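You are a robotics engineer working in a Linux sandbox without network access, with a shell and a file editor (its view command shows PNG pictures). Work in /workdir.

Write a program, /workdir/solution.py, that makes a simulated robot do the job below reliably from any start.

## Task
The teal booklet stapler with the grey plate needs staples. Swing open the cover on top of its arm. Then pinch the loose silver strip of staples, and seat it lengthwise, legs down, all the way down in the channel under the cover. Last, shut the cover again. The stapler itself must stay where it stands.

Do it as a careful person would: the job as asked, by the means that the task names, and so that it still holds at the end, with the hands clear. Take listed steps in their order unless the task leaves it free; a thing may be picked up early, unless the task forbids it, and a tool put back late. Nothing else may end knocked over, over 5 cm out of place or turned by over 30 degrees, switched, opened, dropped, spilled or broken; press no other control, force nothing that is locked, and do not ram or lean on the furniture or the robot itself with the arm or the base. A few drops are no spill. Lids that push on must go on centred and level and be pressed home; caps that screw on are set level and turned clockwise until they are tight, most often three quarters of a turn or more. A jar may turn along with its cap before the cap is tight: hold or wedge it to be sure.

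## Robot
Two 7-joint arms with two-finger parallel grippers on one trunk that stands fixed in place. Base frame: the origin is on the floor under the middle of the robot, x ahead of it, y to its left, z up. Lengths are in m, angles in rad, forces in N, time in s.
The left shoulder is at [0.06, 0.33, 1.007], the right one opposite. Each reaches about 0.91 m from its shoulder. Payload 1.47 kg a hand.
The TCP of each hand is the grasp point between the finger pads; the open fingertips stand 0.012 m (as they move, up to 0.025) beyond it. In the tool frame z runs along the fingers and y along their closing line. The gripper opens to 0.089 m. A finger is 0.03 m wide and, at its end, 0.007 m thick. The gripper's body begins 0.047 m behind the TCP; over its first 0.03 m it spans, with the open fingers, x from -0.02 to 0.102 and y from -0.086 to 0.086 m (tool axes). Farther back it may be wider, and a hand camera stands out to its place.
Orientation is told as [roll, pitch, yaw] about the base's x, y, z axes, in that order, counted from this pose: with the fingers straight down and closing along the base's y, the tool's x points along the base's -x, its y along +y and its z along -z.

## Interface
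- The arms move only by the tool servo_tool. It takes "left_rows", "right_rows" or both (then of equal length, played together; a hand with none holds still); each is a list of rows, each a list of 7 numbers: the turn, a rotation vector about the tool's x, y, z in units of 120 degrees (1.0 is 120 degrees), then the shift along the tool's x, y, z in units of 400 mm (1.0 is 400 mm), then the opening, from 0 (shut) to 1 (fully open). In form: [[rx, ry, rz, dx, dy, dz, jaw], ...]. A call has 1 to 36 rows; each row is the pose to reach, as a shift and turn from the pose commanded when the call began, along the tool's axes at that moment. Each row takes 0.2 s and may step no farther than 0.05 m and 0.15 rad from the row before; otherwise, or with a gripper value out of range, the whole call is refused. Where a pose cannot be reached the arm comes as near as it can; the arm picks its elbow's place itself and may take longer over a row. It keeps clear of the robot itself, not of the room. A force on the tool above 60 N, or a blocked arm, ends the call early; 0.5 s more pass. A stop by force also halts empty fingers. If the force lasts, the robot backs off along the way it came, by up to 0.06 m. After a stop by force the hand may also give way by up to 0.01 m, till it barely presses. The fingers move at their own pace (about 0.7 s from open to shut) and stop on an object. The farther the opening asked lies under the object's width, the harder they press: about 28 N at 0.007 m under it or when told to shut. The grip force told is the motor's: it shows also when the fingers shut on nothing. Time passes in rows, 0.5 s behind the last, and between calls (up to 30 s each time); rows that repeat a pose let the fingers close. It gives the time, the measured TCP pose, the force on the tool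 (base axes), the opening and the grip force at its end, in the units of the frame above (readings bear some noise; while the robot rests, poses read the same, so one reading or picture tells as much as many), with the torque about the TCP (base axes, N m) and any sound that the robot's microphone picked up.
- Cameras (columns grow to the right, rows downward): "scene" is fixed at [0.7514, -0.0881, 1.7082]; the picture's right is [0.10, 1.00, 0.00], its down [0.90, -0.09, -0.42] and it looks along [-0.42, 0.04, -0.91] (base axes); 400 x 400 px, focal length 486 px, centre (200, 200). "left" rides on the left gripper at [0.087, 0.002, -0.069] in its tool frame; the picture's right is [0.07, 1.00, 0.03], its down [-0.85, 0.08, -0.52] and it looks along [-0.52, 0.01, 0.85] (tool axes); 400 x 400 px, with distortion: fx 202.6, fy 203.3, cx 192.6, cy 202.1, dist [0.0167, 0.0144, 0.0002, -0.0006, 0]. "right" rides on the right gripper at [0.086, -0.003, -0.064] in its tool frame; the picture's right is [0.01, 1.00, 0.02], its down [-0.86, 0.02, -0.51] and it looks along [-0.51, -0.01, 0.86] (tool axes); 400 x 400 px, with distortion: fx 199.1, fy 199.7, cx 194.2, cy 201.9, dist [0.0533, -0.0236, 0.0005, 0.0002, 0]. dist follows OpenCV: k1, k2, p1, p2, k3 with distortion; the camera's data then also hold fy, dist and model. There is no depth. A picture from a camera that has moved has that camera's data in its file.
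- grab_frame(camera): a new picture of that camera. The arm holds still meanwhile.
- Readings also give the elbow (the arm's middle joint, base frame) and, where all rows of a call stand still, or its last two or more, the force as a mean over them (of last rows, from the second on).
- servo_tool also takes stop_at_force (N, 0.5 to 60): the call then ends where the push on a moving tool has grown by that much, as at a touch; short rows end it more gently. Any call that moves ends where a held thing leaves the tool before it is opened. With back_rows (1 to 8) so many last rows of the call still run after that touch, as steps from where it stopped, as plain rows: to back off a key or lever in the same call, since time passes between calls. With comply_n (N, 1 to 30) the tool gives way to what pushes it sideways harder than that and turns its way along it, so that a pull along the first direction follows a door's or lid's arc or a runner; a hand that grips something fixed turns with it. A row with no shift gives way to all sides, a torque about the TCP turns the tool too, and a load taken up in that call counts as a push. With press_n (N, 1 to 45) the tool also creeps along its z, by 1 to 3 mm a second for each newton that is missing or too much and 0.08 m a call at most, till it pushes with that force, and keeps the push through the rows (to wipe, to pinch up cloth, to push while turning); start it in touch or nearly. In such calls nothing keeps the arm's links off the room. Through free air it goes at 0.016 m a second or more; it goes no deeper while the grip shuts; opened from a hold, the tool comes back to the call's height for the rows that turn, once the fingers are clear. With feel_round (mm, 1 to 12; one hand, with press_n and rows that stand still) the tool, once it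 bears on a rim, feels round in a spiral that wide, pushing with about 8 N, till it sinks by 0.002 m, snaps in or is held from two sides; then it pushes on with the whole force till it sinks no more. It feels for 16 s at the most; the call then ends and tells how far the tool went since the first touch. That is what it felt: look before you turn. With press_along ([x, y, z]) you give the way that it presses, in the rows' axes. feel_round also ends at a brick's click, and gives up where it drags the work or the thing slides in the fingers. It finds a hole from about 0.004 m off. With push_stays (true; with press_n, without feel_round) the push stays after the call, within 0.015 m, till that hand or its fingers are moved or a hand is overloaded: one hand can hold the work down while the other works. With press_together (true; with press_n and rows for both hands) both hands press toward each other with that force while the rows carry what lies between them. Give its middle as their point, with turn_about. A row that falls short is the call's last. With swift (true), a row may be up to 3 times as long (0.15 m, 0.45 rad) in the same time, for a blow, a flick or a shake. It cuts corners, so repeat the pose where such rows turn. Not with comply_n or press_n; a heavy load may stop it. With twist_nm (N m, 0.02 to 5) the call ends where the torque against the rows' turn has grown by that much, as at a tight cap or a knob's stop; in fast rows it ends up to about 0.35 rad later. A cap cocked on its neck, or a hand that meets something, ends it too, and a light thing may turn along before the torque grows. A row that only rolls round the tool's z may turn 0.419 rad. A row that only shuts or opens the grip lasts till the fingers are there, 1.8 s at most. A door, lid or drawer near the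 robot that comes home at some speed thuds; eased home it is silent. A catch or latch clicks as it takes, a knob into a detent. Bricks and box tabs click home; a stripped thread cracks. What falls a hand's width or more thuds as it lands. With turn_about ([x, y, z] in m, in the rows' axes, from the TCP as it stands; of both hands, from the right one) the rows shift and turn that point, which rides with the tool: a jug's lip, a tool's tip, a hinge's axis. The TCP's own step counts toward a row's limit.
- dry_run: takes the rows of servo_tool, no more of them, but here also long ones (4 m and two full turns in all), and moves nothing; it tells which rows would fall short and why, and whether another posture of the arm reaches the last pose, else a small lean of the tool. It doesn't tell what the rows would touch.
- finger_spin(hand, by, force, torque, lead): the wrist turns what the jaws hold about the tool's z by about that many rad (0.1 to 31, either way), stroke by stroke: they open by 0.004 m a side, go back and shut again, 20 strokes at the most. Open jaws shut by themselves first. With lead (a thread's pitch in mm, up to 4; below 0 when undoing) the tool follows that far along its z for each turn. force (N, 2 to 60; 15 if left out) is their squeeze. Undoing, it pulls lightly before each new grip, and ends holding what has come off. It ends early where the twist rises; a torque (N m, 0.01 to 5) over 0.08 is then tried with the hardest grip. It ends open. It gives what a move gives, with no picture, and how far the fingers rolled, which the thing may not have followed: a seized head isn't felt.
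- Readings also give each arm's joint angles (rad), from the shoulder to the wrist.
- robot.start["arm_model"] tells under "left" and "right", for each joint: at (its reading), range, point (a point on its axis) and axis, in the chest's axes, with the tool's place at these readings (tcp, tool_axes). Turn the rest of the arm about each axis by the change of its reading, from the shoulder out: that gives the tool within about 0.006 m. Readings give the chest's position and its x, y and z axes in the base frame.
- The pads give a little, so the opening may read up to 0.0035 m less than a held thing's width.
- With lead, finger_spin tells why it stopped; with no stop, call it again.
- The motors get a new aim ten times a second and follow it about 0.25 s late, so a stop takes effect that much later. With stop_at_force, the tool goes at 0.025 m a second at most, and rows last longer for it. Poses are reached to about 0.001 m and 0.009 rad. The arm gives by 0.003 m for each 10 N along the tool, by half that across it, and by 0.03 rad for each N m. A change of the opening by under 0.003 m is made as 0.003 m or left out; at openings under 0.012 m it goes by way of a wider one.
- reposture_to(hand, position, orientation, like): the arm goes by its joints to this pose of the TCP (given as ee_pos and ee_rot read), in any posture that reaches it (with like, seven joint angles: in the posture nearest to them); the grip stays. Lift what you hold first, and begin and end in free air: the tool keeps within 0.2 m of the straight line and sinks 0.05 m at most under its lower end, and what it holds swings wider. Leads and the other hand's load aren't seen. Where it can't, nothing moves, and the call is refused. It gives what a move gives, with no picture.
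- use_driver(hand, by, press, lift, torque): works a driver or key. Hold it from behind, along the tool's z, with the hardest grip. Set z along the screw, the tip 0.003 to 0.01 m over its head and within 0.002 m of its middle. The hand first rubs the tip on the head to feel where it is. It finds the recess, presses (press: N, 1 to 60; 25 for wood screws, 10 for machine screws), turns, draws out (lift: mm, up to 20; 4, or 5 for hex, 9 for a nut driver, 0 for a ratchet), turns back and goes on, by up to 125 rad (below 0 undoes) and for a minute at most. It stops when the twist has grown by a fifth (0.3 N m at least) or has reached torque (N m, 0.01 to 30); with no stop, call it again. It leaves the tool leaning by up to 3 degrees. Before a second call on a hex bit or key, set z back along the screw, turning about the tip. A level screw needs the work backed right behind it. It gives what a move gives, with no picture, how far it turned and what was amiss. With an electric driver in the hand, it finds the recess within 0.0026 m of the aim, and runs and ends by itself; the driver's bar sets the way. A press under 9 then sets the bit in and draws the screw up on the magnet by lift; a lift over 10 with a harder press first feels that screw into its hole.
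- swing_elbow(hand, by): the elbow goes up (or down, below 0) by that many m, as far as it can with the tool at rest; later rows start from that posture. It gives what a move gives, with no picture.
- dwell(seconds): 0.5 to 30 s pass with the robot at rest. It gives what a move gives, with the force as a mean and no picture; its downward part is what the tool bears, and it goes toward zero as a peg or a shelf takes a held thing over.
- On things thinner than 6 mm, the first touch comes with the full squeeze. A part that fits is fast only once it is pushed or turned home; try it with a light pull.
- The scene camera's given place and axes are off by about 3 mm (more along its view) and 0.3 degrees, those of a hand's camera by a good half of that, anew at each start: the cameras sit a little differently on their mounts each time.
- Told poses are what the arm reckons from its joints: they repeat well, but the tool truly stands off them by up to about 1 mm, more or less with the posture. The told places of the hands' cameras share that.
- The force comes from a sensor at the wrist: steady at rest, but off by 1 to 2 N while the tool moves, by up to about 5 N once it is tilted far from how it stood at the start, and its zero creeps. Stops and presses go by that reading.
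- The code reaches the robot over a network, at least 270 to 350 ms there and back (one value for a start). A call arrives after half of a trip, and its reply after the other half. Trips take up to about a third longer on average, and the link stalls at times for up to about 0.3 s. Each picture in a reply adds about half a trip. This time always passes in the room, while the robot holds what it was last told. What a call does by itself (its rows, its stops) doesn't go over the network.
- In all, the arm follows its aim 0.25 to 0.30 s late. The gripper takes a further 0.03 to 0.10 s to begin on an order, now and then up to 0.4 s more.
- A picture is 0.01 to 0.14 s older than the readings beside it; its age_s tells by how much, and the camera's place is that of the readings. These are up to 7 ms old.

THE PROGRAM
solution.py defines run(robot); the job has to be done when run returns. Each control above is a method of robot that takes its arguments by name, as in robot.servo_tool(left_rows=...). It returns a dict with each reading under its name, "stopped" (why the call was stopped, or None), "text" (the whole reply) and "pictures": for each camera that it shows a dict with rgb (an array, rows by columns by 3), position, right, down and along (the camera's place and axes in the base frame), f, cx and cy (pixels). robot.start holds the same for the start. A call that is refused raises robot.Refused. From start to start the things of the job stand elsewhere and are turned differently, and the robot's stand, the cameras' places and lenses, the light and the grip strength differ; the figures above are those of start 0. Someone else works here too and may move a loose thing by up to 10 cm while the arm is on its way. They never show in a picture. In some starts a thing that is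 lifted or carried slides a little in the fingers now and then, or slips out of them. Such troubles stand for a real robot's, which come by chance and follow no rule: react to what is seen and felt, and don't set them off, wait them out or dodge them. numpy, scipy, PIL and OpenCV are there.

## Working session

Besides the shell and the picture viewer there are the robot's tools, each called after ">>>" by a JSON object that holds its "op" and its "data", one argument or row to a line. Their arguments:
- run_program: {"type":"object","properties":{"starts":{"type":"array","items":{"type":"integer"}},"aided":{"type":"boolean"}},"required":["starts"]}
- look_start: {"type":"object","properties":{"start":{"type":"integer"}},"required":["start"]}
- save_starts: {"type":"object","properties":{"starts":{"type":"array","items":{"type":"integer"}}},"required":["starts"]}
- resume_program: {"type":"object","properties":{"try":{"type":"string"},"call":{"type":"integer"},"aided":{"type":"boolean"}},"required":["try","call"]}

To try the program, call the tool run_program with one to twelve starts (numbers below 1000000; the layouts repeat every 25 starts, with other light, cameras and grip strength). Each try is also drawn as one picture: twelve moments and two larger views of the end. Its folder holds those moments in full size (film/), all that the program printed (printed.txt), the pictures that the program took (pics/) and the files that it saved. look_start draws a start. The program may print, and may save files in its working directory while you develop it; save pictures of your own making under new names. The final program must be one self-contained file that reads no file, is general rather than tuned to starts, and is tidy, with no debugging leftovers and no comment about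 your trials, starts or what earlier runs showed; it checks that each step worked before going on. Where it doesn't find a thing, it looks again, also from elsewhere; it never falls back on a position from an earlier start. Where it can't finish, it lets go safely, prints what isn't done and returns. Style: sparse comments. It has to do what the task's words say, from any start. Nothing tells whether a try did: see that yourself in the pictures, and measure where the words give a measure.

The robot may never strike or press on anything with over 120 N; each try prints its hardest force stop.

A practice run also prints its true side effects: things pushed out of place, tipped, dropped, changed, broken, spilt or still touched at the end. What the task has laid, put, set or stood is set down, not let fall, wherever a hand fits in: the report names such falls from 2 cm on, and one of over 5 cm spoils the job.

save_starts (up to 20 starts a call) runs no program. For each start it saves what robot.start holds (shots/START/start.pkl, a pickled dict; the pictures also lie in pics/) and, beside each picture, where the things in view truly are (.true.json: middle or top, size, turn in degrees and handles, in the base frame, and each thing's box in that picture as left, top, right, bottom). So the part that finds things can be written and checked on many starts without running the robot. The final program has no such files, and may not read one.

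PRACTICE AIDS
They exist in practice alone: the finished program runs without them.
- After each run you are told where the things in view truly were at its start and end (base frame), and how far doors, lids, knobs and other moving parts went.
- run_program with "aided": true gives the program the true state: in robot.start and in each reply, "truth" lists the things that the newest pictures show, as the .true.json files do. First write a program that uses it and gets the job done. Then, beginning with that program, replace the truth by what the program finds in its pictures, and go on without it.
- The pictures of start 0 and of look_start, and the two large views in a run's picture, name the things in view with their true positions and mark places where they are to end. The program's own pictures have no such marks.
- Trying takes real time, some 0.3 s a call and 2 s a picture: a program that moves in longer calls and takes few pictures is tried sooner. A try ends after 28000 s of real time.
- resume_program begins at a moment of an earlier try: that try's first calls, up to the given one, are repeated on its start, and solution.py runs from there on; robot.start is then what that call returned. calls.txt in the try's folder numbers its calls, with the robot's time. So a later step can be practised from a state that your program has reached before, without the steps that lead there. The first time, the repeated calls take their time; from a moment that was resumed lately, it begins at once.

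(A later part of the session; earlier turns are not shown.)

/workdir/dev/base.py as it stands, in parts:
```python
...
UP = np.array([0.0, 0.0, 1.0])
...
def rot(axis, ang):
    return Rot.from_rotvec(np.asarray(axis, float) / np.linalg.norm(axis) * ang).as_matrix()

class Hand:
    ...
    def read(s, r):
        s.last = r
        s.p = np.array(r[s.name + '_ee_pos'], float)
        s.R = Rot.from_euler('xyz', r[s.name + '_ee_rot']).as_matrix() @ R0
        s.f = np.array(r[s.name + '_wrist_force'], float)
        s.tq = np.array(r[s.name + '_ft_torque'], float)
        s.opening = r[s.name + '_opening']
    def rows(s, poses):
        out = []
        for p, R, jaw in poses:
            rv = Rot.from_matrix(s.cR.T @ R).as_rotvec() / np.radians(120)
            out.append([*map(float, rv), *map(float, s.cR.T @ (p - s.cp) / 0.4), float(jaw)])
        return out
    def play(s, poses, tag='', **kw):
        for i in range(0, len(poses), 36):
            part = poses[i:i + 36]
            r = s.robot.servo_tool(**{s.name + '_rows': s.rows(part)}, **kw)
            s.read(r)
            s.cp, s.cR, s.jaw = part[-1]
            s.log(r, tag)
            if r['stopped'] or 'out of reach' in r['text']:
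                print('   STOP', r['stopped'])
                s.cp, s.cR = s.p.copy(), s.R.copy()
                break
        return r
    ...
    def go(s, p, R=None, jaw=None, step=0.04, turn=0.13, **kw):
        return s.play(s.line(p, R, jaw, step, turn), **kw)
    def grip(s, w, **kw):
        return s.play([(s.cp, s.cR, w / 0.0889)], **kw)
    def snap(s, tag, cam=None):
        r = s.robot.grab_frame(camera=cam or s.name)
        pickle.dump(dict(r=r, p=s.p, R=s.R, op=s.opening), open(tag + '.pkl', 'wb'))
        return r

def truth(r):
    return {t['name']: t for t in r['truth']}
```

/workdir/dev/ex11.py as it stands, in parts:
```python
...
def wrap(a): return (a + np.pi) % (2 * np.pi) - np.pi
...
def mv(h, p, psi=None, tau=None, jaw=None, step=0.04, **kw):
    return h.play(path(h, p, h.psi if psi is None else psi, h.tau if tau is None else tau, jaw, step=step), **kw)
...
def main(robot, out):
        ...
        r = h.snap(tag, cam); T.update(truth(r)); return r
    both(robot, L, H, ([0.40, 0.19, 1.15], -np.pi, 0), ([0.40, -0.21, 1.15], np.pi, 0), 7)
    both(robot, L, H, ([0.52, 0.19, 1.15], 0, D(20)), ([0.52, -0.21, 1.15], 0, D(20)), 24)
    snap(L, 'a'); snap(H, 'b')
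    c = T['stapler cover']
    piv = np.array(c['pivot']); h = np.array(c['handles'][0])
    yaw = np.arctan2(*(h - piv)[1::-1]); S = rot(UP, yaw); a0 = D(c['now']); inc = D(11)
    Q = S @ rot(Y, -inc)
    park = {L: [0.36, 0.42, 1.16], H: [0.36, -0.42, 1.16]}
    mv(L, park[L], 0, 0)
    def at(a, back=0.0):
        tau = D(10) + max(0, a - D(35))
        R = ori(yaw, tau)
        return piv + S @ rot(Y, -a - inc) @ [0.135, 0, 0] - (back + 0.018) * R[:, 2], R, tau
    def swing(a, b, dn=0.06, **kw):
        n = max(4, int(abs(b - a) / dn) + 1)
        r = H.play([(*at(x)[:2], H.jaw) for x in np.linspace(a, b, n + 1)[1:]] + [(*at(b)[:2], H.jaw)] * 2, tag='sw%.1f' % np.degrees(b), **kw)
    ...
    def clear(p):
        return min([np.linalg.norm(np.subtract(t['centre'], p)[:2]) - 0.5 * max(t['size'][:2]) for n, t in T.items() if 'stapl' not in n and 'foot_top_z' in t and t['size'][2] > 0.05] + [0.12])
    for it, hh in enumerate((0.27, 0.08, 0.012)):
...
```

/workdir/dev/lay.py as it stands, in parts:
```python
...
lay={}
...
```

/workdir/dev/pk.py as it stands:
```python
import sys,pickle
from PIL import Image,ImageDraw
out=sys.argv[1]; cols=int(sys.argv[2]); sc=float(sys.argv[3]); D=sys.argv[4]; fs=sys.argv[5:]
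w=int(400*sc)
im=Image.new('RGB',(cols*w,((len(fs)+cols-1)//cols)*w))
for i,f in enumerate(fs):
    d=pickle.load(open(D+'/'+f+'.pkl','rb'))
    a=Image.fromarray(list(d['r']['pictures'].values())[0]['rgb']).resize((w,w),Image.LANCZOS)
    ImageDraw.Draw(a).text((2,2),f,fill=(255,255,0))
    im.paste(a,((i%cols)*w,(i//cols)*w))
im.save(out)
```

>>> {"op": "resume_program", "data": {
  "try": "020_start25",
  "call": 29,
  "aided": true
}}

```text
start 25: the program crashed; ended at 60 s after 1 calls; force stops 0; side effects: staples a1 is still touched; picture: runs/026_start25/film.png
truly, at the start (base frame, m): stapler cover middle [0.576, -0.078, 0.885], turned to 16.0 degrees (shut 0.0, open 100.0); strip of staples middle [0.545, 0.081, 0.804], turned 35.0 degrees; stapler magazine top [0.594, -0.078, 0.848], turned 91.0 degrees; book middle [0.593, -0.373, 0.901], turned -178.0 degrees
truly, at the end (base frame, m): stapler cover middle [0.481, -0.08, 0.924], turned to 95.3 degrees (shut 0.0, open 100.0); strip of staples middle [0.606, -0.077, 0.893], turned -179.0 degrees; stapler arm middle [0.591, -0.078, 0.848], turned to -0.0 degrees (shut 0.0, open 11.0); booklet stapler middle [0.622, -0.077, 0.832], turned 91.0 degrees; pencil middle [0.891, 0.073, 0.804], turned -1.0 degrees; milk jug middle [0.655, 0.26, 0.851], turned 159.0 degrees
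truly, parts that move: stapler cover turns from 0 (shut) to 100 (open) degrees: 16 at the start, 16 to 95.3 on the way, 95.3 at the end; stapler arm turns from 0 (shut) to 11 (open) degrees: -0 at the start, -0 to -0 on the way, -0 at the end
Traceback (most recent call last):
  File "solution.py", line 83, in run
    c = T['stapler cover']; piv = np.array(c['pivot']); yaw = D(T['stapler magazine']['yaw'] - 90)
                                                                ~^^^^^^^^^^^^^^^^^^^^
KeyError: 'stapler magazine'
```

```bash
cd /workdir && sed -i "s/yaw = D(T\['stapler magazine'\]\['yaw'\] - 90)/yaw = D((T.get('stapler magazine') or T['booklet stapler'])['yaw'] - 90)/" dev/ex12.py dev/ex13.py; sed -i "s/print('   STOP', r\['stopped'\])/pass/" dev/base.py; cat dev/base.py dev/ex12.py > solution.py
```

```text
(no output)
```

>>> {"op": "resume_program", "data": {
  "try": "008_start3",
  "call": 151,
  "aided": true
}}

```text
start 3: the program ran to its end; ended at 227 s after 18 calls; force stops 0; side effects: the hand isn't clear of staples a1; picture: runs/027_start3/film.png
truly, at the start (base frame, m): stapler cover middle [0.502, 0.011, 0.869], turned to -0.0 degrees (shut 0.0, open 100.0); strip of staples middle [0.465, 0.22, 0.808], turned 164.0 degrees; stapler magazine top [0.511, 0.012, 0.852], turned 93.0 degrees; stapler arm middle [0.511, 0.012, 0.851], turned to -0.0 degrees (shut 0.0, open 11.0); tumbler middle [0.555, -0.251, 0.851], turned 178.0 degrees
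truly, at the end (base frame, m): stapler cover middle [0.398, 0.007, 0.926], turned to 98.8 degrees (shut 0.0, open 100.0); strip of staples middle [0.469, 0.013, 0.857], turned 101.0 degrees; stapler magazine top [0.512, 0.013, 0.852], turned 93.0 degrees; stapler arm middle [0.512, 0.013, 0.851], turned to -0.0 degrees (shut 0.0, open 11.0); booklet stapler middle [0.543, 0.015, 0.836], turned 93.0 degrees; tumbler middle [0.555, -0.251, 0.851], turned 178.0 degrees; tag punch middle [0.763, -0.137, 0.83], turned -75.0 degrees; pencil middle [0.806, 0.156, 0.808], turned -15.0 degrees; pencil middle [0.833, 0.119, 0.808], turned -15.0 degrees; pencil middle [0.786, 0.223, 0.808], turned -3.0 degrees; treat pouch middle [0.716, 0.348, 0.809]
truly, parts that move: stapler cover turns from 0 (shut) to 100 (open) degrees: -0 at the start, -0 to 98.8 on the way, 98.8 at the end; stapler arm turns from 0 (shut) to 11 (open) degrees: -0 at the start, -0 to -0 on the way, -0 at the end
zero [ 0.09 -0.11 -0.02] rub [-1.7   0.23  4.3 ] rub [1.86 0.34 3.71] rub [-1.82 -0.56  4.43] rub [1.92 0.34 4.01] 
44 [44, 44, 44, 44, 44, 44]
```

```bash
cd /workdir && cat dev/base.py dev/ex13.py > solution.py
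```

```text
(no output)
```

>>> {"op": "resume_program", "data": {
  "try": "020_start25",
  "call": 29,
  "aided": true
}}

```text
start 25: the program ran to its end; ended at 70 s after 10 calls; force stops 0; side effects: stapler arm is still touched; staples a1 is still touched; picture: runs/028_start25/film.png
truly, at the start (base frame, m): stapler cover middle [0.576, -0.078, 0.885], turned to 16.0 degrees (shut 0.0, open 100.0); strip of staples middle [0.545, 0.081, 0.804], turned 35.0 degrees; stapler magazine top [0.594, -0.078, 0.848], turned 91.0 degrees; book middle [0.593, -0.373, 0.901], turned -178.0 degrees
truly, at the end (base frame, m): stapler cover middle [0.481, -0.08, 0.924], turned to 95.4 degrees (shut 0.0, open 100.0); strip of staples middle [0.592, -0.078, 0.859], turned -179.0 degrees; stapler arm middle [0.591, -0.078, 0.848], turned to -0.0 degrees (shut 0.0, open 11.0); booklet stapler middle [0.622, -0.077, 0.832], turned 91.0 degrees; milk jug middle [0.655, 0.26, 0.851], turned 159.0 degrees; pencil middle [0.891, 0.073, 0.804], turned -1.0 degrees
truly, parts that move: stapler cover turns from 0 (shut) to 100 (open) degrees: 16 at the start, 16 to 95.4 on the way, 95.4 at the end; stapler arm turns from 0 (shut) to 11 (open) degrees: -0 at the start, -0 to -0 on the way, -0 at the end
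rim 64.1 [112.6  -0.3  -7.6] [-0.4 -0.5  0.4] 0.0127 rel 65.9 [89.6 -0.5 -7.7] [0.4 1.1 7.4] 0.0127 89
lift 68.0 [87.5 -0.1 -7.8] [0.7 0.4 1.8] 0.0127 87 [87, 87, 87, 87, 87]
```

>>> {"op": "resume_program", "data": {
  "try": "020_start25",
  "call": 29,
  "aided": true
}}

```text
start 25: the program ran to its end; ended at 69 s after 10 calls; force stops 0; side effects: stapler arm is still touched; staples a1 is still touched; picture: runs/029_start25/film.png
truly, at the start (base frame, m): stapler cover middle [0.576, -0.078, 0.885], turned to 16.0 degrees (shut 0.0, open 100.0); strip of staples middle [0.545, 0.081, 0.804], turned 35.0 degrees; stapler magazine top [0.594, -0.078, 0.848], turned 91.0 degrees; book middle [0.593, -0.373, 0.901], turned -178.0 degrees
truly, at the end (base frame, m): stapler cover middle [0.481, -0.08, 0.924], turned to 95.3 degrees (shut 0.0, open 100.0); strip of staples middle [0.593, -0.077, 0.859], turned -178.0 degrees; stapler arm middle [0.591, -0.078, 0.848], turned to -0.0 degrees (shut 0.0, open 11.0); booklet stapler middle [0.622, -0.077, 0.832], turned 91.0 degrees; milk jug middle [0.655, 0.26, 0.851], turned 159.0 degrees; pencil middle [0.891, 0.073, 0.804], turned -1.0 degrees
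truly, parts that move: stapler cover turns from 0 (shut) to 100 (open) degrees: 16 at the start, 16 to 95.3 on the way, 95.3 at the end; stapler arm turns from 0 (shut) to 11 (open) degrees: -0 at the start, -0 to -0 on the way, -0 at the end
rim 63.4 [111.8  -0.5  -7.5] [-0.5 -0.3  0.2] 0.0127 rel 65.1 [89.4 -0.6 -7.8] [0.  1.1 6.9] 0.0127 89
lift 67.2 [87.8 -0.1 -7.8] [ 0.5 -0.7  1.2] 0.0127 89 [88, 88, 88, 88, 88]
```

```bash
cd /workdir && cat > dev/ex14.py <<'E'

RB = np.diag([1.0, -1.0, -1.0]); D = np.radians
def ori(psi, tau): return rot(UP, psi) @ rot(Y, -tau) @ RB
def run(robot):
    L, H = Hand(robot, 'left'), Hand(robot, 'right'); L.jaw = 0.008 / 0.0889
    L.log = lambda r, tag='': print(tag, np.round(Q.T @ L.f, 2), end=' ') if tag else None
    H.log = lambda r, tag='': print(tag, H.f, np.round(H.p - H.cp, 3), r['stopped'], end=' ') if tag else None
    T = truth(L.snap('c'))
    c = T['stapler cover']; piv = np.array(c['pivot']); yaw = D((T.get('stapler magazine') or T['booklet stapler'])['yaw'] - 90)
    S = rot(UP, yaw); inc = D(11); Q = S @ rot(Y, -inc); R = ori(yaw, inc)
    def pos(r):
        t = truth(r).get('strip of staples'); return t and int(np.round(Q.T @ (t['centre'] - piv) * 1000)[0])
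    def watch(r, n=4):
        print(pos(r), [pos(robot.dry_run(left_rows=[[0, 0, 0, 0, 0, 0, 0.5]])) for k in range(n)])
    tip = lambda x, z: piv + Q @ [x, 0, z] - 0.0255 * R[:, 2]
    L.go(tip(0.11, 0.01), R)
    R = rot(Q[:, 2], D(90)) @ R
    L.go(tip(0.11, 0.002), R)
    L.go(tip(0.11, -0.02), step=0.001, stop_at_force=2); L.snap('d')
    p = L.cp.copy()
    def test(tag, dz):
        L.go(p + dz * Q[:, 2], tag=tag)
        watch(L.grip(0.03), 2)
        watch(L.go(L.cp - 0.01 * Q[:, 0]), 2)
        watch(L.go(L.cp + 0.018 * Q[:, 0], step=0.004), 0)
        watch(L.go(L.cp - 0.008 * Q[:, 0], step=0.004), 0)
        L.go(p); L.grip(0.008)
    test('above', 0.0015); test('pressing', -0.002); test('above', 0.0015)
    RH = rot(S[:, 0], D(35)) @ ori(yaw, 0)
    q = piv + S @ [0.20, -0.06, -0.037] - 0.0257 * RH[:, 2]
    H.go(q + 0.15 * UP - 0.08 * S[:, 1], RH, jaw=0); H.go(q + 0.015 * UP, tag='over')
    H.go(q - 0.02 * UP, step=0.002, stop_at_force=10, tag='hold'); print()
    test('held', 0.0015); test('held, pressing', -0.002)
E
cat dev/base.py dev/ex14.py > solution.py
```

```text
(no output)
```

>>> {"op": "resume_program", "data": {
  "try": "008_start3",
  "call": 151,
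  "aided": true
}}

```text
start 3: the program ran to its end; ended at 266 s after 63 calls; force stops 0; side effects: stapler is still touched; staples a1 is still touched; picture: runs/030_start3/film.png
truly, at the start (base frame, m): stapler cover middle [0.502, 0.011, 0.869], turned to -0.0 degrees (shut 0.0, open 100.0); strip of staples middle [0.465, 0.22, 0.808], turned 164.0 degrees; stapler magazine top [0.511, 0.012, 0.852], turned 93.0 degrees; stapler arm middle [0.511, 0.012, 0.851], turned to -0.0 degrees (shut 0.0, open 11.0); tumbler middle [0.555, -0.251, 0.851], turned 178.0 degrees
truly, at the end (base frame, m): stapler cover middle [0.398, 0.007, 0.926], turned to 99.1 degrees (shut 0.0, open 100.0); strip of staples middle [0.533, 0.014, 0.869], turned -87.0 degrees; stapler magazine top [0.512, 0.013, 0.852], turned 93.0 degrees; stapler arm middle [0.512, 0.013, 0.851], turned to -0.0 degrees (shut 0.0, open 11.0); booklet stapler middle [0.543, 0.015, 0.836], turned 93.0 degrees; tag punch middle [0.763, -0.137, 0.83], turned -75.0 degrees; tag punch lever middle [0.8, -0.127, 0.865], turned to -0.0 degrees (shut 0.0, open 22.0); tumbler middle [0.555, -0.251, 0.851], turned 178.0 degrees; pencil middle [0.833, 0.119, 0.808], turned -15.0 degrees; pencil middle [0.806, 0.156, 0.808], turned -15.0 degrees; seal embosser middle [0.791, -0.284, 0.83], turned -55.0 degrees; embosser lever middle [0.813, -0.269, 0.9], turned to -0.0 degrees (shut 0.0, open 20.0); pencil middle [0.786, 0.223, 0.808], turned -3.0 degrees; treat pouch middle [0.716, 0.348, 0.809]
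truly, parts that move: stapler cover turns from 0 (shut) to 100 (open) degrees: -0 at the start, -0 to 99.1 on the way, 99.1 at the end; stapler arm turns from 0 (shut) to 11 (open) degrees: -0 at the start, -0 to -0 on the way, -0 at the end; tag punch lever turns from 0 (shut) to 22 (open) degrees: -0 at the start, -0 to -0 on the way, -0 at the end; embosser lever turns from 0 (shut) to 20 (open) degrees: -0 at the start, -0 to -0 on the way, -0 at the end
above [ 0.11  0.19 -0.02] 100 [100, 100]
91 [91, 91]
109 []
109 []
pressing [-0.81 -0.02  3.72] 101 [101, 101]
93 [93, 92]
108 []
102 []
above [ 0.3   0.08 -0.06] 101 [101, 101]
91 [91, 91]
108 []
101 []
over [0.9 0.2 0.4] [ 0.    -0.001  0.   ] None hold [0.2 0.5 1.6] [ 0.001 -0.001  0.022] stopped in row 12 (right hand): the force on the tool changed by as much as was asked; the commanded pose now lies on the row's line, as far along as the tool got 
held [ 0.2   0.09 -0.04] 101 [101, 101]
91 [91, 91]
108 []
100 []
held, pressing [0.03 0.93 3.05] 101 [101, 101]
92 [92, 92]
108 []
102 []
```

```bash
cd /workdir && cat > dev/plan.py <<'E'
import numpy as np, itertools
from scipy.spatial.transform import Rotation as Rot
from lay import lay
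D=np.radians; UP=np.array([0,0,1.]); Y=np.array([0,1.,0]); RB=np.diag([1.,-1,-1])
def rot(a,t): return Rot.from_rotvec(np.asarray(a,float)/np.linalg.norm(a)*t).as_matrix()
def ori(psi,tau): return rot(UP,psi)@rot(Y,-tau)@RB
def margin(sh,p,R):
    d=p-0.247*R[:,2]-sh; a=d@R[:,2]
    return 0.649-np.hypot(a,np.linalg.norm(d-a*R[:,2])-0.076)
SH={1:np.array([.06,.33,1.007]),-1:np.array([.06,-.33,1.007])}
for s,T in sorted(lay.items()):
    c=T['stapler cover'];piv=np.array(c['pivot']);h=np.array(c['handles'][0]);yaw=np.arctan2(*(h-piv)[1::-1]);S=rot(UP,yaw);Q=S@rot(Y,-D(11))
    o=[]
    for sd in (1,-1):
        R=ori(yaw,D(11)); o.append(margin(SH[sd],piv+Q@[.113,0,.0]-.0257*R[:,2],R))
    for sd in (1,-1):
        R=ori(yaw,D(35)); o.append(margin(SH[sd],piv+Q@[.135,0,.0]-.018*R[:,2],R))
    need=[]
    for sd in (1,-1):
        p=piv+S@[.17,sd*.045,-.037]; az=np.arctan2(*(p-SH[sd])[1::-1])
        need.append(next((t for t in range(0,60,2) if margin(SH[sd],p-.0257*ori(az,D(t))[:,2],ori(az,D(t)))>.012),99))
    st=np.array(T['strip of staples']['centre'])
    print(s,piv[:2],int(np.degrees(yaw)),'chan,cover',np.round(o,3),'hold lean',need,'strip',[round(margin(SH[sd],st+.025*UP,RB),3) for sd in (1,-1)])
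E
cd dev && python plan.py
```

```text
0 [ 0.507 -0.079] 0 chan,cover [0.062 0.145 0.123 0.216] hold lean [2, 0] strip [np.float64(0.175), np.float64(0.085)]
1 [ 0.445 -0.013] 0 chan,cover [0.151 0.165 0.214 0.231] hold lean [0, 0] strip [np.float64(0.188), np.float64(-0.036)]
2 [ 0.506 -0.044] 7 chan,cover [0.089 0.128 0.147 0.2  ] hold lean [0, 0] strip [np.float64(0.208), np.float64(-0.03)]
3 [0.425 0.007] 3 chan,cover [0.177 0.165 0.24  0.231] hold lean [0, 0] strip [np.float64(0.298), np.float64(0.038)]
4 [ 0.502 -0.118] -1 chan,cover [0.037 0.164 0.099 0.238] hold lean [8, 0] strip [np.float64(0.107), np.float64(-0.07)]
5 [ 0.551 -0.075] -6 chan,cover [0.027 0.109 0.094 0.177] hold lean [12, 0] strip [np.float64(0.138), np.float64(0.012)]
6 [ 0.478 -0.155] -18 chan,cover [0.023 0.211 0.09  0.276] hold lean [14, 0] strip [np.float64(0.227), np.float64(0.098)]
7 [ 0.503 -0.12 ] 3 chan,cover [0.042 0.167 0.099 0.24 ] hold lean [4, 0] strip [np.float64(-0.128), np.float64(-0.063)]
8 [ 0.502 -0.114] 14 chan,cover [0.054 0.16  0.101 0.237] hold lean [0, 0] strip [np.float64(0.121), np.float64(0.043)]
9 [0.499 0.046] -6 chan,cover [0.133 0.091 0.206 0.15 ] hold lean [0, 0] strip [np.float64(0.116), np.float64(-0.158)]
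10 [ 0.491 -0.089] -6 chan,cover [0.061 0.165 0.128 0.234] hold lean [4, 0] strip [np.float64(0.22), np.float64(-0.02)]
11 [ 0.508 -0.04 ] 19 chan,cover [0.098 0.12  0.146 0.195] hold lean [0, 0] strip [np.float64(0.252), np.float64(-0.061)]
12 [0.452 0.012] -20 chan,cover [0.149 0.158 0.224 0.206] hold lean [0, 0] strip [np.float64(-0.088), np.float64(0.023)]
13 [0.458 0.03 ] 2 chan,cover [0.164 0.127 0.231 0.192] hold lean [0, 0] strip [np.float64(0.174), np.float64(-0.131)]
14 [0.527 0.008] 2 chan,cover [0.096 0.085 0.162 0.153] hold lean [0, 0] strip [np.float64(0.1), np.float64(-0.07)]
15 [ 0.449 -0.032] 0 chan,cover [0.133 0.171 0.197 0.239] hold lean [0, 0] strip [np.float64(0.289), np.float64(-0.039)]
16 [ 0.451 -0.025] 3 chan,cover [0.14  0.164 0.201 0.233] hold lean [0, 0] strip [np.float64(0.178), np.float64(-0.118)]
17 [ 0.495 -0.077] -1 chan,cover [0.073 0.157 0.134 0.227] hold lean [0, 0] strip [np.float64(-0.085), np.float64(-0.046)]
18 [ 0.502 -0.07 ] -8 chan,cover [0.065 0.148 0.133 0.215] hold lean [4, 0] strip [np.float64(0.058), np.float64(-0.098)]
19 [ 0.519 -0.114] -16 chan,cover [0.022 0.157 0.091 0.222] hold lean [16, 0] strip [np.float64(0.182), np.float64(0.095)]
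20 [ 0.498 -0.128] -14 chan,cover [0.03  0.181 0.097 0.247] hold lean [12, 0] strip [np.float64(0.095), np.float64(-0.016)]
21 [ 0.464 -0.21 ] 6 chan,cover [0.007 0.228 0.054 0.307] hold lean [8, 0] strip [np.float64(0.039), np.float64(-0.06)]
22 [ 0.454 -0.043] -12 chan,cover [0.117 0.18  0.187 0.241] hold lean [0, 0] strip [np.float64(0.203), np.float64(0.018)]
23 [ 0.455 -0.105] -8 chan,cover [0.079 0.208 0.143 0.275] hold lean [0, 0] strip [np.float64(0.195), np.float64(0.091)]
24 [ 0.523 -0.101] 0 chan,cover [0.037 0.142 0.098 0.213] hold lean [8, 0] strip [np.float64(0.105), np.float64(-0.14)]
```

```bash
cd /workdir && python - <<'E'
s=open('dev/ex11.py').read()
head=s[:s.index("    park = {L")]
open('dev/head.py','w').write(head)
open('dev/ex15.py','w').write('''
    import itertools
    mv(H, piv + S @ [0.10, 0, 0.26], yaw, D(30))
    for tc in (15, 30, 45):
        R = ori(yaw, D(tc))
        mv(H, piv + Q @ [0.135, 0, 0] - 0.018 * R[:, 2] + 0.06 * UP, yaw, D(tc), jaw=0.5)
        for (x, y), psi in itertools.product(((0.14, 0.045), (0.17, 0.04), (0.17, 0.06), (0.20, 0.03)), (0, 90)):
            res = []
            for b in (10, 15, 20, 25, 30, 35, 40, 45):
                RH = rot(S[:, 0], -D(b)) @ ori(yaw + D(psi), 0)
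                q = piv + S @ [x, y, -0.037] - 0.0257 * RH[:, 2] + 0.06 * UP
                r = robot.dry_run(left_rows=L.rows([(q + S @ [0, 0.15, 0.1], RH, 0), (q, RH, 0)]))
                print(tc, x, y, psi, b, r['text'])
                res.append(r['text'])
            print(tc, x, y, psi, [len(t) for t in res], file=out)
''')
E
cat dev/base.py dev/head.py dev/ex15.py > solution.py
```

```text
(no output)
```

>>> {"op": "run_program", "data": {
  "starts": [10],
  "aided": true
}}

```text
start 10: the program ran to its end; ended at 80 s after 200 calls; force stops 0; side effects: none; picture: runs/031_start10/film.png
truly, at the start (base frame, m): stapler cover middle [0.568, -0.098, 0.874], turned to -0.0 degrees (shut 0.0, open 100.0); strip of staples middle [0.547, 0.228, 0.812], turned -29.0 degrees; stapler magazine top [0.578, -0.099, 0.857], turned 83.0 degrees; stapler arm middle [0.577, -0.099, 0.856], turned to -0.0 degrees (shut 0.0, open 11.0); mug middle [0.514, -0.366, 0.857], turned -147.0 degrees; bottle of craft paint middle [0.632, 0.13, 0.855], turned -98.0 degrees
truly, at the end (base frame, m): stapler cover middle [0.568, -0.098, 0.874], turned to -0.0 degrees (shut 0.0, open 100.0); strip of staples middle [0.547, 0.228, 0.812], turned -29.0 degrees; stapler magazine top [0.578, -0.099, 0.857], turned 83.0 degrees; stapler arm middle [0.577, -0.099, 0.856], turned to -0.0 degrees (shut 0.0, open 11.0); booklet stapler middle [0.608, -0.103, 0.84], turned 83.0 degrees; bottle of craft paint middle [0.632, 0.13, 0.855], turned -98.0 degrees; can of dog food middle [0.872, -0.122, 0.863], turned -72.0 degrees; mug middle [0.514, -0.366, 0.857], turned -147.0 degrees; pencil middle [0.865, 0.038, 0.813], turned -2.0 degrees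; pencil middle [0.892, -0.02, 0.813], turned -18.0 degrees; tag punch lever middle [0.864, -0.293, 0.87], turned to -0.0 degrees (shut 0.0, open 22.0); tag punch middle [0.827, -0.299, 0.834], turned -82.0 degrees; pencil middle [0.866, 0.062, 0.813], turned -2.0 degrees; treat pouch middle [0.792, 0.175, 0.814]; seal embosser middle [0.776, -0.453, 0.834], turned -61.0 degrees; small parcel middle [0.776, 0.3, 0.842], turned -7.0 degrees
truly, parts that move: stapler cover turns from 0 (shut) to 100 (open) degrees: -0 at the start, -0 to -0 on the way, -0 at the end; stapler arm turns from 0 (shut) to 11 (open) degrees: -0 at the start, -0 to -0 on the way, -0 at the end; postal scale tare button slides from 0 (shut) to 2 (open) mm: -0 at the start, -0 to -0 on the way, -0 at the end; embosser lever turns from 0 (shut) to 20 (open) degrees: -0 at the start, -0 to -0 on the way, -0 at the end; tag punch lever turns from 0 (shut) to 22 (open) degrees: -0 at the start, -0 to -0 on the way, -0 at the end
15 0.14 0.045 0 [21, 21, 21, 21, 21, 21, 21, 21]
15 0.14 0.045 90 [21, 21, 21, 21, 21, 21, 21, 21]
15 0.17 0.04 0 [21, 21, 21, 21, 21, 21, 21, 21]
15 0.17 0.04 90 [21, 21, 21, 21, 21, 21, 21, 21]
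15 0.17 0.06 0 [21, 21, 21, 21, 21, 21, 21, 21]
15 0.17 0.06 90 [21, 21, 21, 21, 21, 21, 21, 21]
15 0.2 0.03 0 [228, 227, 224, 21, 21, 21, 21, 21]
15 0.2 0.03 90 [228, 229, 224, 21, 21, 21, 21, 21]
30 0.14 0.045 0 [21, 21, 21, 21, 21, 21, 21, 21]
30 0.14 0.045 90 [21, 21, 21, 21, 21, 21, 21, 21]
30 0.17 0.04 0 [21, 21, 21, 21, 21, 21, 21, 21]
30 0.17 0.04 90 [21, 21, 21, 21, 21, 21, 21, 21]
30 0.17 0.06 0 [21, 21, 21, 21, 21, 21, 21, 21]
30 0.17 0.06 90 [21, 21, 21, 21, 21, 21, 21, 21]
30 0.2 0.03 0 [228, 227, 224, 21, 21, 21, 21, 21]
30 0.2 0.03 90 [228, 229, 224, 21, 21, 21, 21, 21]
45 0.14 0.045 0 [21, 21, 21, 21, 21, 21, 21, 21]
45 0.14 0.045 90 [21, 21, 21, 21, 21, 21, 21, 21]
45 0.17 0.04 0 [21, 21, 21, 21, 21, 21, 21, 21]
45 0.17 0.04 90 [21, 21, 21, 21, 21, 21, 21, 21]
45 0.17 0.06 0 [21, 21, 21, 21, 21, 21, 21, 21]
45 0.17 0.06 90 [21, 21, 21, 21, 21, 21, 21, 21]
45 0.2 0.03 0 [229, 226, 224, 21, 21, 21, 21, 21]
45 0.2 0.03 90 [229, 228, 224, 21, 21, 21, 21, 21]
```

```bash
cd /workdir && grep -E '^30 0.17 0.04 0 ' runs/031_start10/log.txt | cut -c1-420
```

```text
30 0.17 0.04 0 10 every row is in reach
30 0.17 0.04 0 15 every row is in reach
30 0.17 0.04 0 20 every row is in reach
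30 0.17 0.04 0 25 every row is in reach
30 0.17 0.04 0 30 every row is in reach
30 0.17 0.04 0 35 every row is in reach
30 0.17 0.04 0 40 every row is in reach
30 0.17 0.04 0 45 every row is in reach
```

```bash
cd /workdir && cat > dev/ex16.py <<'E'

    R = ori(yaw, D(35))
    mv(H, piv + S @ [0.10, 0, 0.26], yaw, D(35))
    mv(H, piv + Q @ [0.135, 0, 0] - 0.018 * R[:, 2] + 0.10 * UP, yaw, D(35), jaw=0.5)
    snap(H, 's0', 'scene')
    RH = rot(S[:, 0], -D(30)) @ ori(yaw + D(20), 0)
    q = piv + S @ [0.175, 0.045, -0.037] - 0.0257 * RH[:, 2] + 0.10 * UP
    L.go(q + S @ [0, 0.1, 0.05], RH, jaw=0); snap(L, 's1', 'scene')
    L.go(q + S @ [0, 0.04, 0])
    L.go(q + S @ [0, -0.06, 0], step=0.003, stop_at_force=3, tag='meet'); snap(L, 's2', 'scene'); snap(L, 's3'); snap(H, 's4')
    print(S.T @ (L.p - q), L.last['stopped'], file=out)
    L.go(q + S @ [0, 0.1, 0.05])
    L.go([0.5, 0.15, 1.1], rot([1, 0, 0], -D(75)) @ ori(-D(90), 0))
    for k, (psi, jaw) in enumerate(((0, 0), (90, 0), (90, 0.5), (90, 1))):
        mv(H, [0.5, -0.2, 1.0], D(psi), 0, jaw=jaw); snap(H, 'v%d' % k, 'left')
E
cat dev/base.py dev/head.py dev/ex16.py > solution.py
```

```text
(no output)
```

>>> {"op": "run_program", "data": {
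  "starts": [16],
  "aided": true
}}

```text
start 16: the program ran to its end; ended at 46 s after 24 calls; force stops 0; side effects: none; picture: runs/032_start16/film.png
truly, at the start (base frame, m): stapler cover middle [0.523, -0.02, 0.878], turned to 11.4 degrees (shut 0.0, open 100.0); strip of staples middle [0.602, 0.312, 0.802], turned 157.0 degrees; stapler magazine top [0.537, -0.019, 0.846], turned 93.0 degrees; stapler arm middle [0.537, -0.019, 0.846], turned to -0.0 degrees (shut 0.0, open 11.0); booklet stapler middle [0.568, -0.018, 0.83], turned 93.0 degrees
truly, at the end (base frame, m): stapler cover middle [0.523, -0.02, 0.878], turned to 11.4 degrees (shut 0.0, open 100.0); strip of staples middle [0.602, 0.312, 0.802], turned 157.0 degrees; stapler magazine top [0.537, -0.019, 0.846], turned 93.0 degrees; stapler arm middle [0.537, -0.019, 0.846], turned to -0.0 degrees (shut 0.0, open 11.0); booklet stapler middle [0.568, -0.018, 0.83], turned 93.0 degrees; embosser lever middle [0.79, -0.34, 0.895], turned to -0.0 degrees (shut 0.0, open 20.0); seal embosser middle [0.765, -0.339, 0.824], turned -93.0 degrees; tag punch lever middle [0.878, -0.131, 0.86], turned to -0.0 degrees (shut 0.0, open 22.0); tag punch middle [0.844, -0.148, 0.824], turned -63.0 degrees; treat pouch middle [0.762, 0.286, 0.804]; pencil middle [0.821, 0.126, 0.802], turned 2.0 degrees; pencil middle [0.81, 0.042, 0.802], turned 30.0 degrees
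truly, parts that move: stapler cover turns from 0 (shut) to 100 (open) degrees: 11.4 at the start, 11.4 to 11.4 on the way, 11.4 at the end; stapler arm turns from 0 (shut) to 11 (open) degrees: -0 at the start, -0 to -0 on the way, -0 at the end; embosser lever turns from 0 (shut) to 20 (open) degrees: -0 at the start, -0 to -0 on the way, -0 at the end; postal scale tare button slides from 0 (shut) to 2 (open) mm: -0 at the start, -0 to -0 on the way, -0 at the end; tag punch lever turns from 0 (shut) to 22 (open) degrees: -0 at the start, -0 to -0 on the way, -0 at the end
[-0.0001 -0.0522 -0.0003] stopped in row 34 (left hand): the force on the tool changed by as much as was asked (hand on the other arm); the commanded pose now lies on the row's line, as far along as the tool got
```

```bash
cd /workdir && grep -A2 meet runs/032_start16/log.txt | cut -c1-250; python dev/pk.py dev/m.png 4 1.2 runs/032_start16 s1 s2 s3 s4 v0 v1 v2 v3
```

```text
meet l t 26.9 p [ 0.6252 -0.0084  0.932 ] e [-0.6  7.8 -0.3] re [ 0.001  0.004 -0.002] f [ 0.7 -0.2  0.3] tq [0.05 0.04 0.01] op 0.0 18.2 m 0.111
    TEXT stopped in row 34 (left hand): the force on the tool changed by as much as was asked (hand on the other arm); the commanded pose now lies on the row's line, as far along as the tool got
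 l t 30.6 p [0.6149 0.1427 0.9826] e [-0.8 -0.8  0.3] re [-0.002 -0.003  0.001] f [-0.2 -0.3  0.3] tq [ 0.05 -0.02  0.01] op 0.0 17.9 m 0.140
```

View /workdir/dev/m.png

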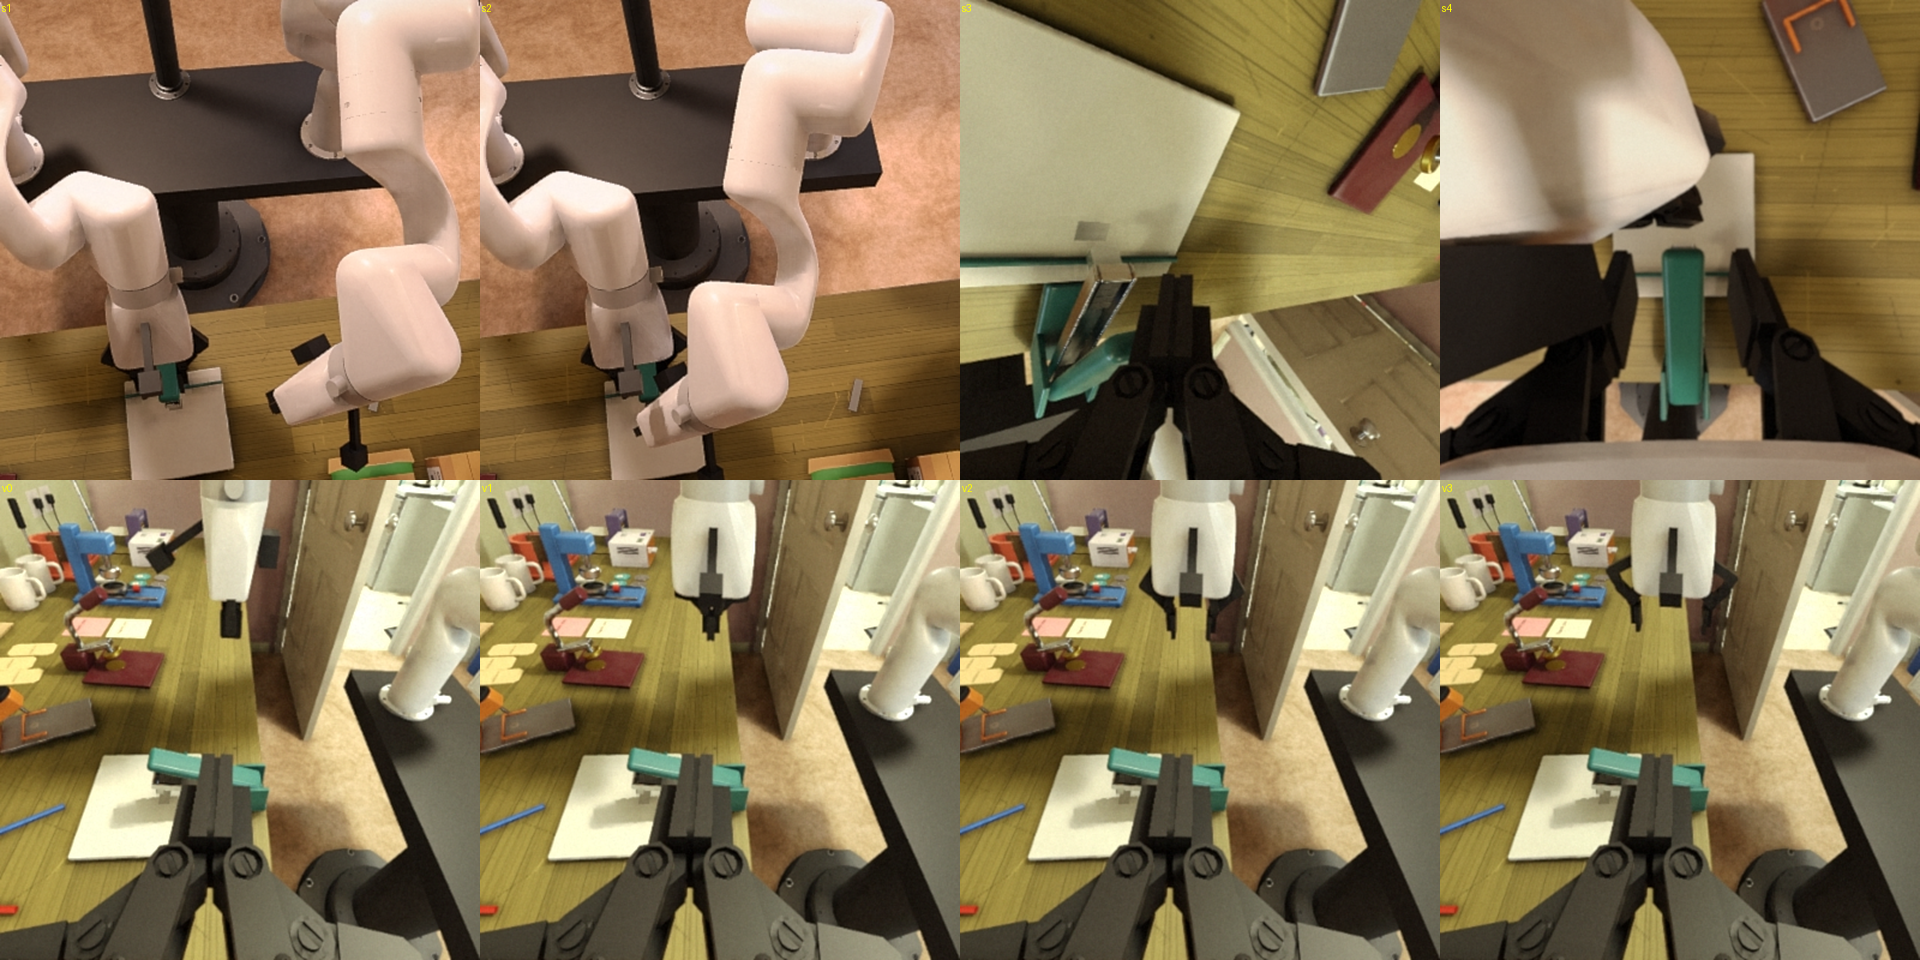

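```bash
cd /workdir && cat > dev/mid.py <<'E'

    park = {L: [0.36, 0.42, 1.16], H: [0.36, -0.42, 1.16]}
    def at(a, back=0.0):
        tau = D(35) + max(0, a - D(55)) * 0.75
        R = ori(yaw, tau)
        return piv + S @ rot(Y, -a - inc) @ [0.135, 0, 0] - (back + 0.017) * R[:, 2], R, tau
    def swing(a, b, dn=0.06, **kw):
        n = max(2, int(abs(b - a) / dn) + 1)
        r = H.play([(*at(x)[:2], H.jaw) for x in np.linspace(a, b, n + 1)[1:]] + [(*at(b)[:2], H.jaw)] * 2, tag='sw%.1f' % np.degrees(b), **kw)
        H.tau = at(b)[2]; return r
    RH = rot(S[:, 0], -D(22)) @ ori(yaw + D(15), 0)
    q = piv + S @ [0.17, 0.045, -0.037] - 0.0257 * RH[:, 2]
    def hold():
        L.go(q + S @ [-0.08, 0.06, 0.26], RH, jaw=0); L.go(q + 0.015 * UP)
        L.go(q - 0.015 * UP, step=0.002, stop_at_force=3, tag='holdtouch'); L.go(L.cp - 0.007 * UP, step=0.002, tag='hold')
    def unhold():
        L.go(q + 0.03 * UP); L.go(q + S @ [-0.08, 0.06, 0.26]); L.go(park[L], ori(0, 0)); L.psi = L.tau = 0
    mv(H, park[H], 0, D(20)); hold()
    mv(H, piv + S @ [0.0, -0.03, 0.28], yaw, D(35))
    mv(H, at(a0, 0.04)[0], yaw, at(a0)[2], jaw=0.52)
    mv(H, at(a0)[0], step=0.015); H.grip(0.026, tag='grip')
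    a = a0; fs = []
    if a0 < 0.02:
        for b in D(np.arange(0.7, 12, 0.7)):
            r = swing(a, b); a = b; fs.append(float(H.f[2]))
            if 'click' in r['text'] or H.f[2] > min(fs) + 2: break
    swing(a, D(96))
    print('hold', L.f, 'catch', fs, 'hinge', H.f, file=out)
    H.grip(0.05); mv(H, at(D(96), 0.04)[0])
    mv(H, H.cp + 0.12 * UP); mv(H, park[H], 0, 0)
    unhold()
    P = L
    def clear(p):
        return min([np.linalg.norm(np.subtract(t['centre'], p)[:2]) - 0.5 * max(t['size'][:2]) for n, t in T.items() if 'stapl' not in n and 'foot_top_z' in t and t['size'][2] > 0.05] + [0.12])
    hs = [0.27, 0.08, 0.012]; it = 0
    while hs:
        hh = hs.pop(0)
        st = T['strip of staples']; sc = np.array(st['centre']); table = st['foot_top_z'][0]
        az = np.arctan2(*(sc - P.shoulder)[1::-1])
        opts = [az + wrap(D(st['yaw'] + k) - az) for k in (0, 180)]
        psi = max(opts, key=lambda q: clear(sc + rot(UP, q) @ [0.09, 0, 0]) - 0.015 * abs(q - az) - (abs(q - az) > 2.6)) if it == 0 else min(opts, key=lambda q: abs(q - P.psi))
        tip = np.array([*sc[:2], table + hh + 0.0257])
        while P.margin(tip, ori(psi, 0)) < 0.008: tip -= rot(UP, az) @ [0.005, 0, 0]
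        mv(P, tip, psi, 0, jaw=1.0 if hh > 0.02 else 0.36); snap(P, 'p%d' % it); it += 1
        if np.linalg.norm(T['strip of staples']['centre'] - sc) > 0.003:
            mv(P, [*P.cp[:2], max(P.cp[2], table + 0.1)]); hs = [0.08, 0.012]; print('moved', hh, file=out)
    mv(P, P.cp - 0.03 * UP, step=0.0015, stop_at_force=2, tag='touch')
    mv(P, P.cp + 0.0025 * UP)
    P.grip(0.008, tag='grip')
    mv(P, P.cp + 0.025 * UP, step=0.01); snap(P, 'ph')
    R = ori(yaw, inc)
    over = lambda hh, x=0.108: np.array(T['stapler cover']['pivot']) + Q @ [x, 0, -0.007] - (hh + 0.0257) * R[:, 2]
    blocked = min(clear(P.cp + (over(0) - P.cp) * s) for s in np.linspace(0, 1, 20)) < 0.115
    z = table + (0.22 if blocked else 0.125)
    mv(P, [*P.cp[:2], z], tag='up')
    mv(P, [*over(0.05)[:2], z], yaw, inc + D(5), tag='carry')
    if P.opening < 0.0115: print('lost', file=out); return
    mv(P, over(0.03), yaw, inc); snap(P, 'h1')
    def pos(r):
        t = truth(r).get('strip of staples'); return t and int(np.round(Q.T @ np.subtract(t['centre'], T['stapler cover']['pivot']) * 1000)[0])
    dry = lambda: pos(robot.dry_run(left_rows=[[0, 0, 0, 0, 0, 0, 0.5]]))
E
cat > dev/ex17.py <<'E'
    mv(P, over(0.02), yaw + D(90), 0); L.go(over(0.008), rot(Q[:, 2], D(90)) @ R)
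    L.go(over(-0.005), step=0.001, stop_at_force=2); snap(L, 'd')
    p = L.cp.copy(); res = []
    for dz in (0, 0.002, 0.002):
        L.go(p + dz * Q[:, 2])
        res.append([pos(L.grip(0.03)), pos(L.go(p - 0.01 * Q[:, 0])), pos(L.go(p + 0.012 * Q[:, 0], step=0.004)), pos(L.go(p, step=0.004))])
        L.grip(0.008)
    print('cross', res, file=out)
    L.go(over(0.02)); L.go(over(0.02), R); P.psi, P.tau = yaw, inc
    mv(P, over(0.008))
    mv(P, over(-0.005), step=0.001, stop_at_force=2, tag='rim'); snap(P, 'h3')
    print(dry(), pos(P.grip(0.017)), [dry() for k in range(5)], pos(robot.dwell(seconds=20)), file=out)
    mv(P, over(0.02), step=0.01); mv(P, over(0.05), jaw=1.0); snap(P, 'r2')
E
cat dev/base.py dev/head.py dev/mid.py dev/ex17.py > solution.py
```

```text
(no output)
```

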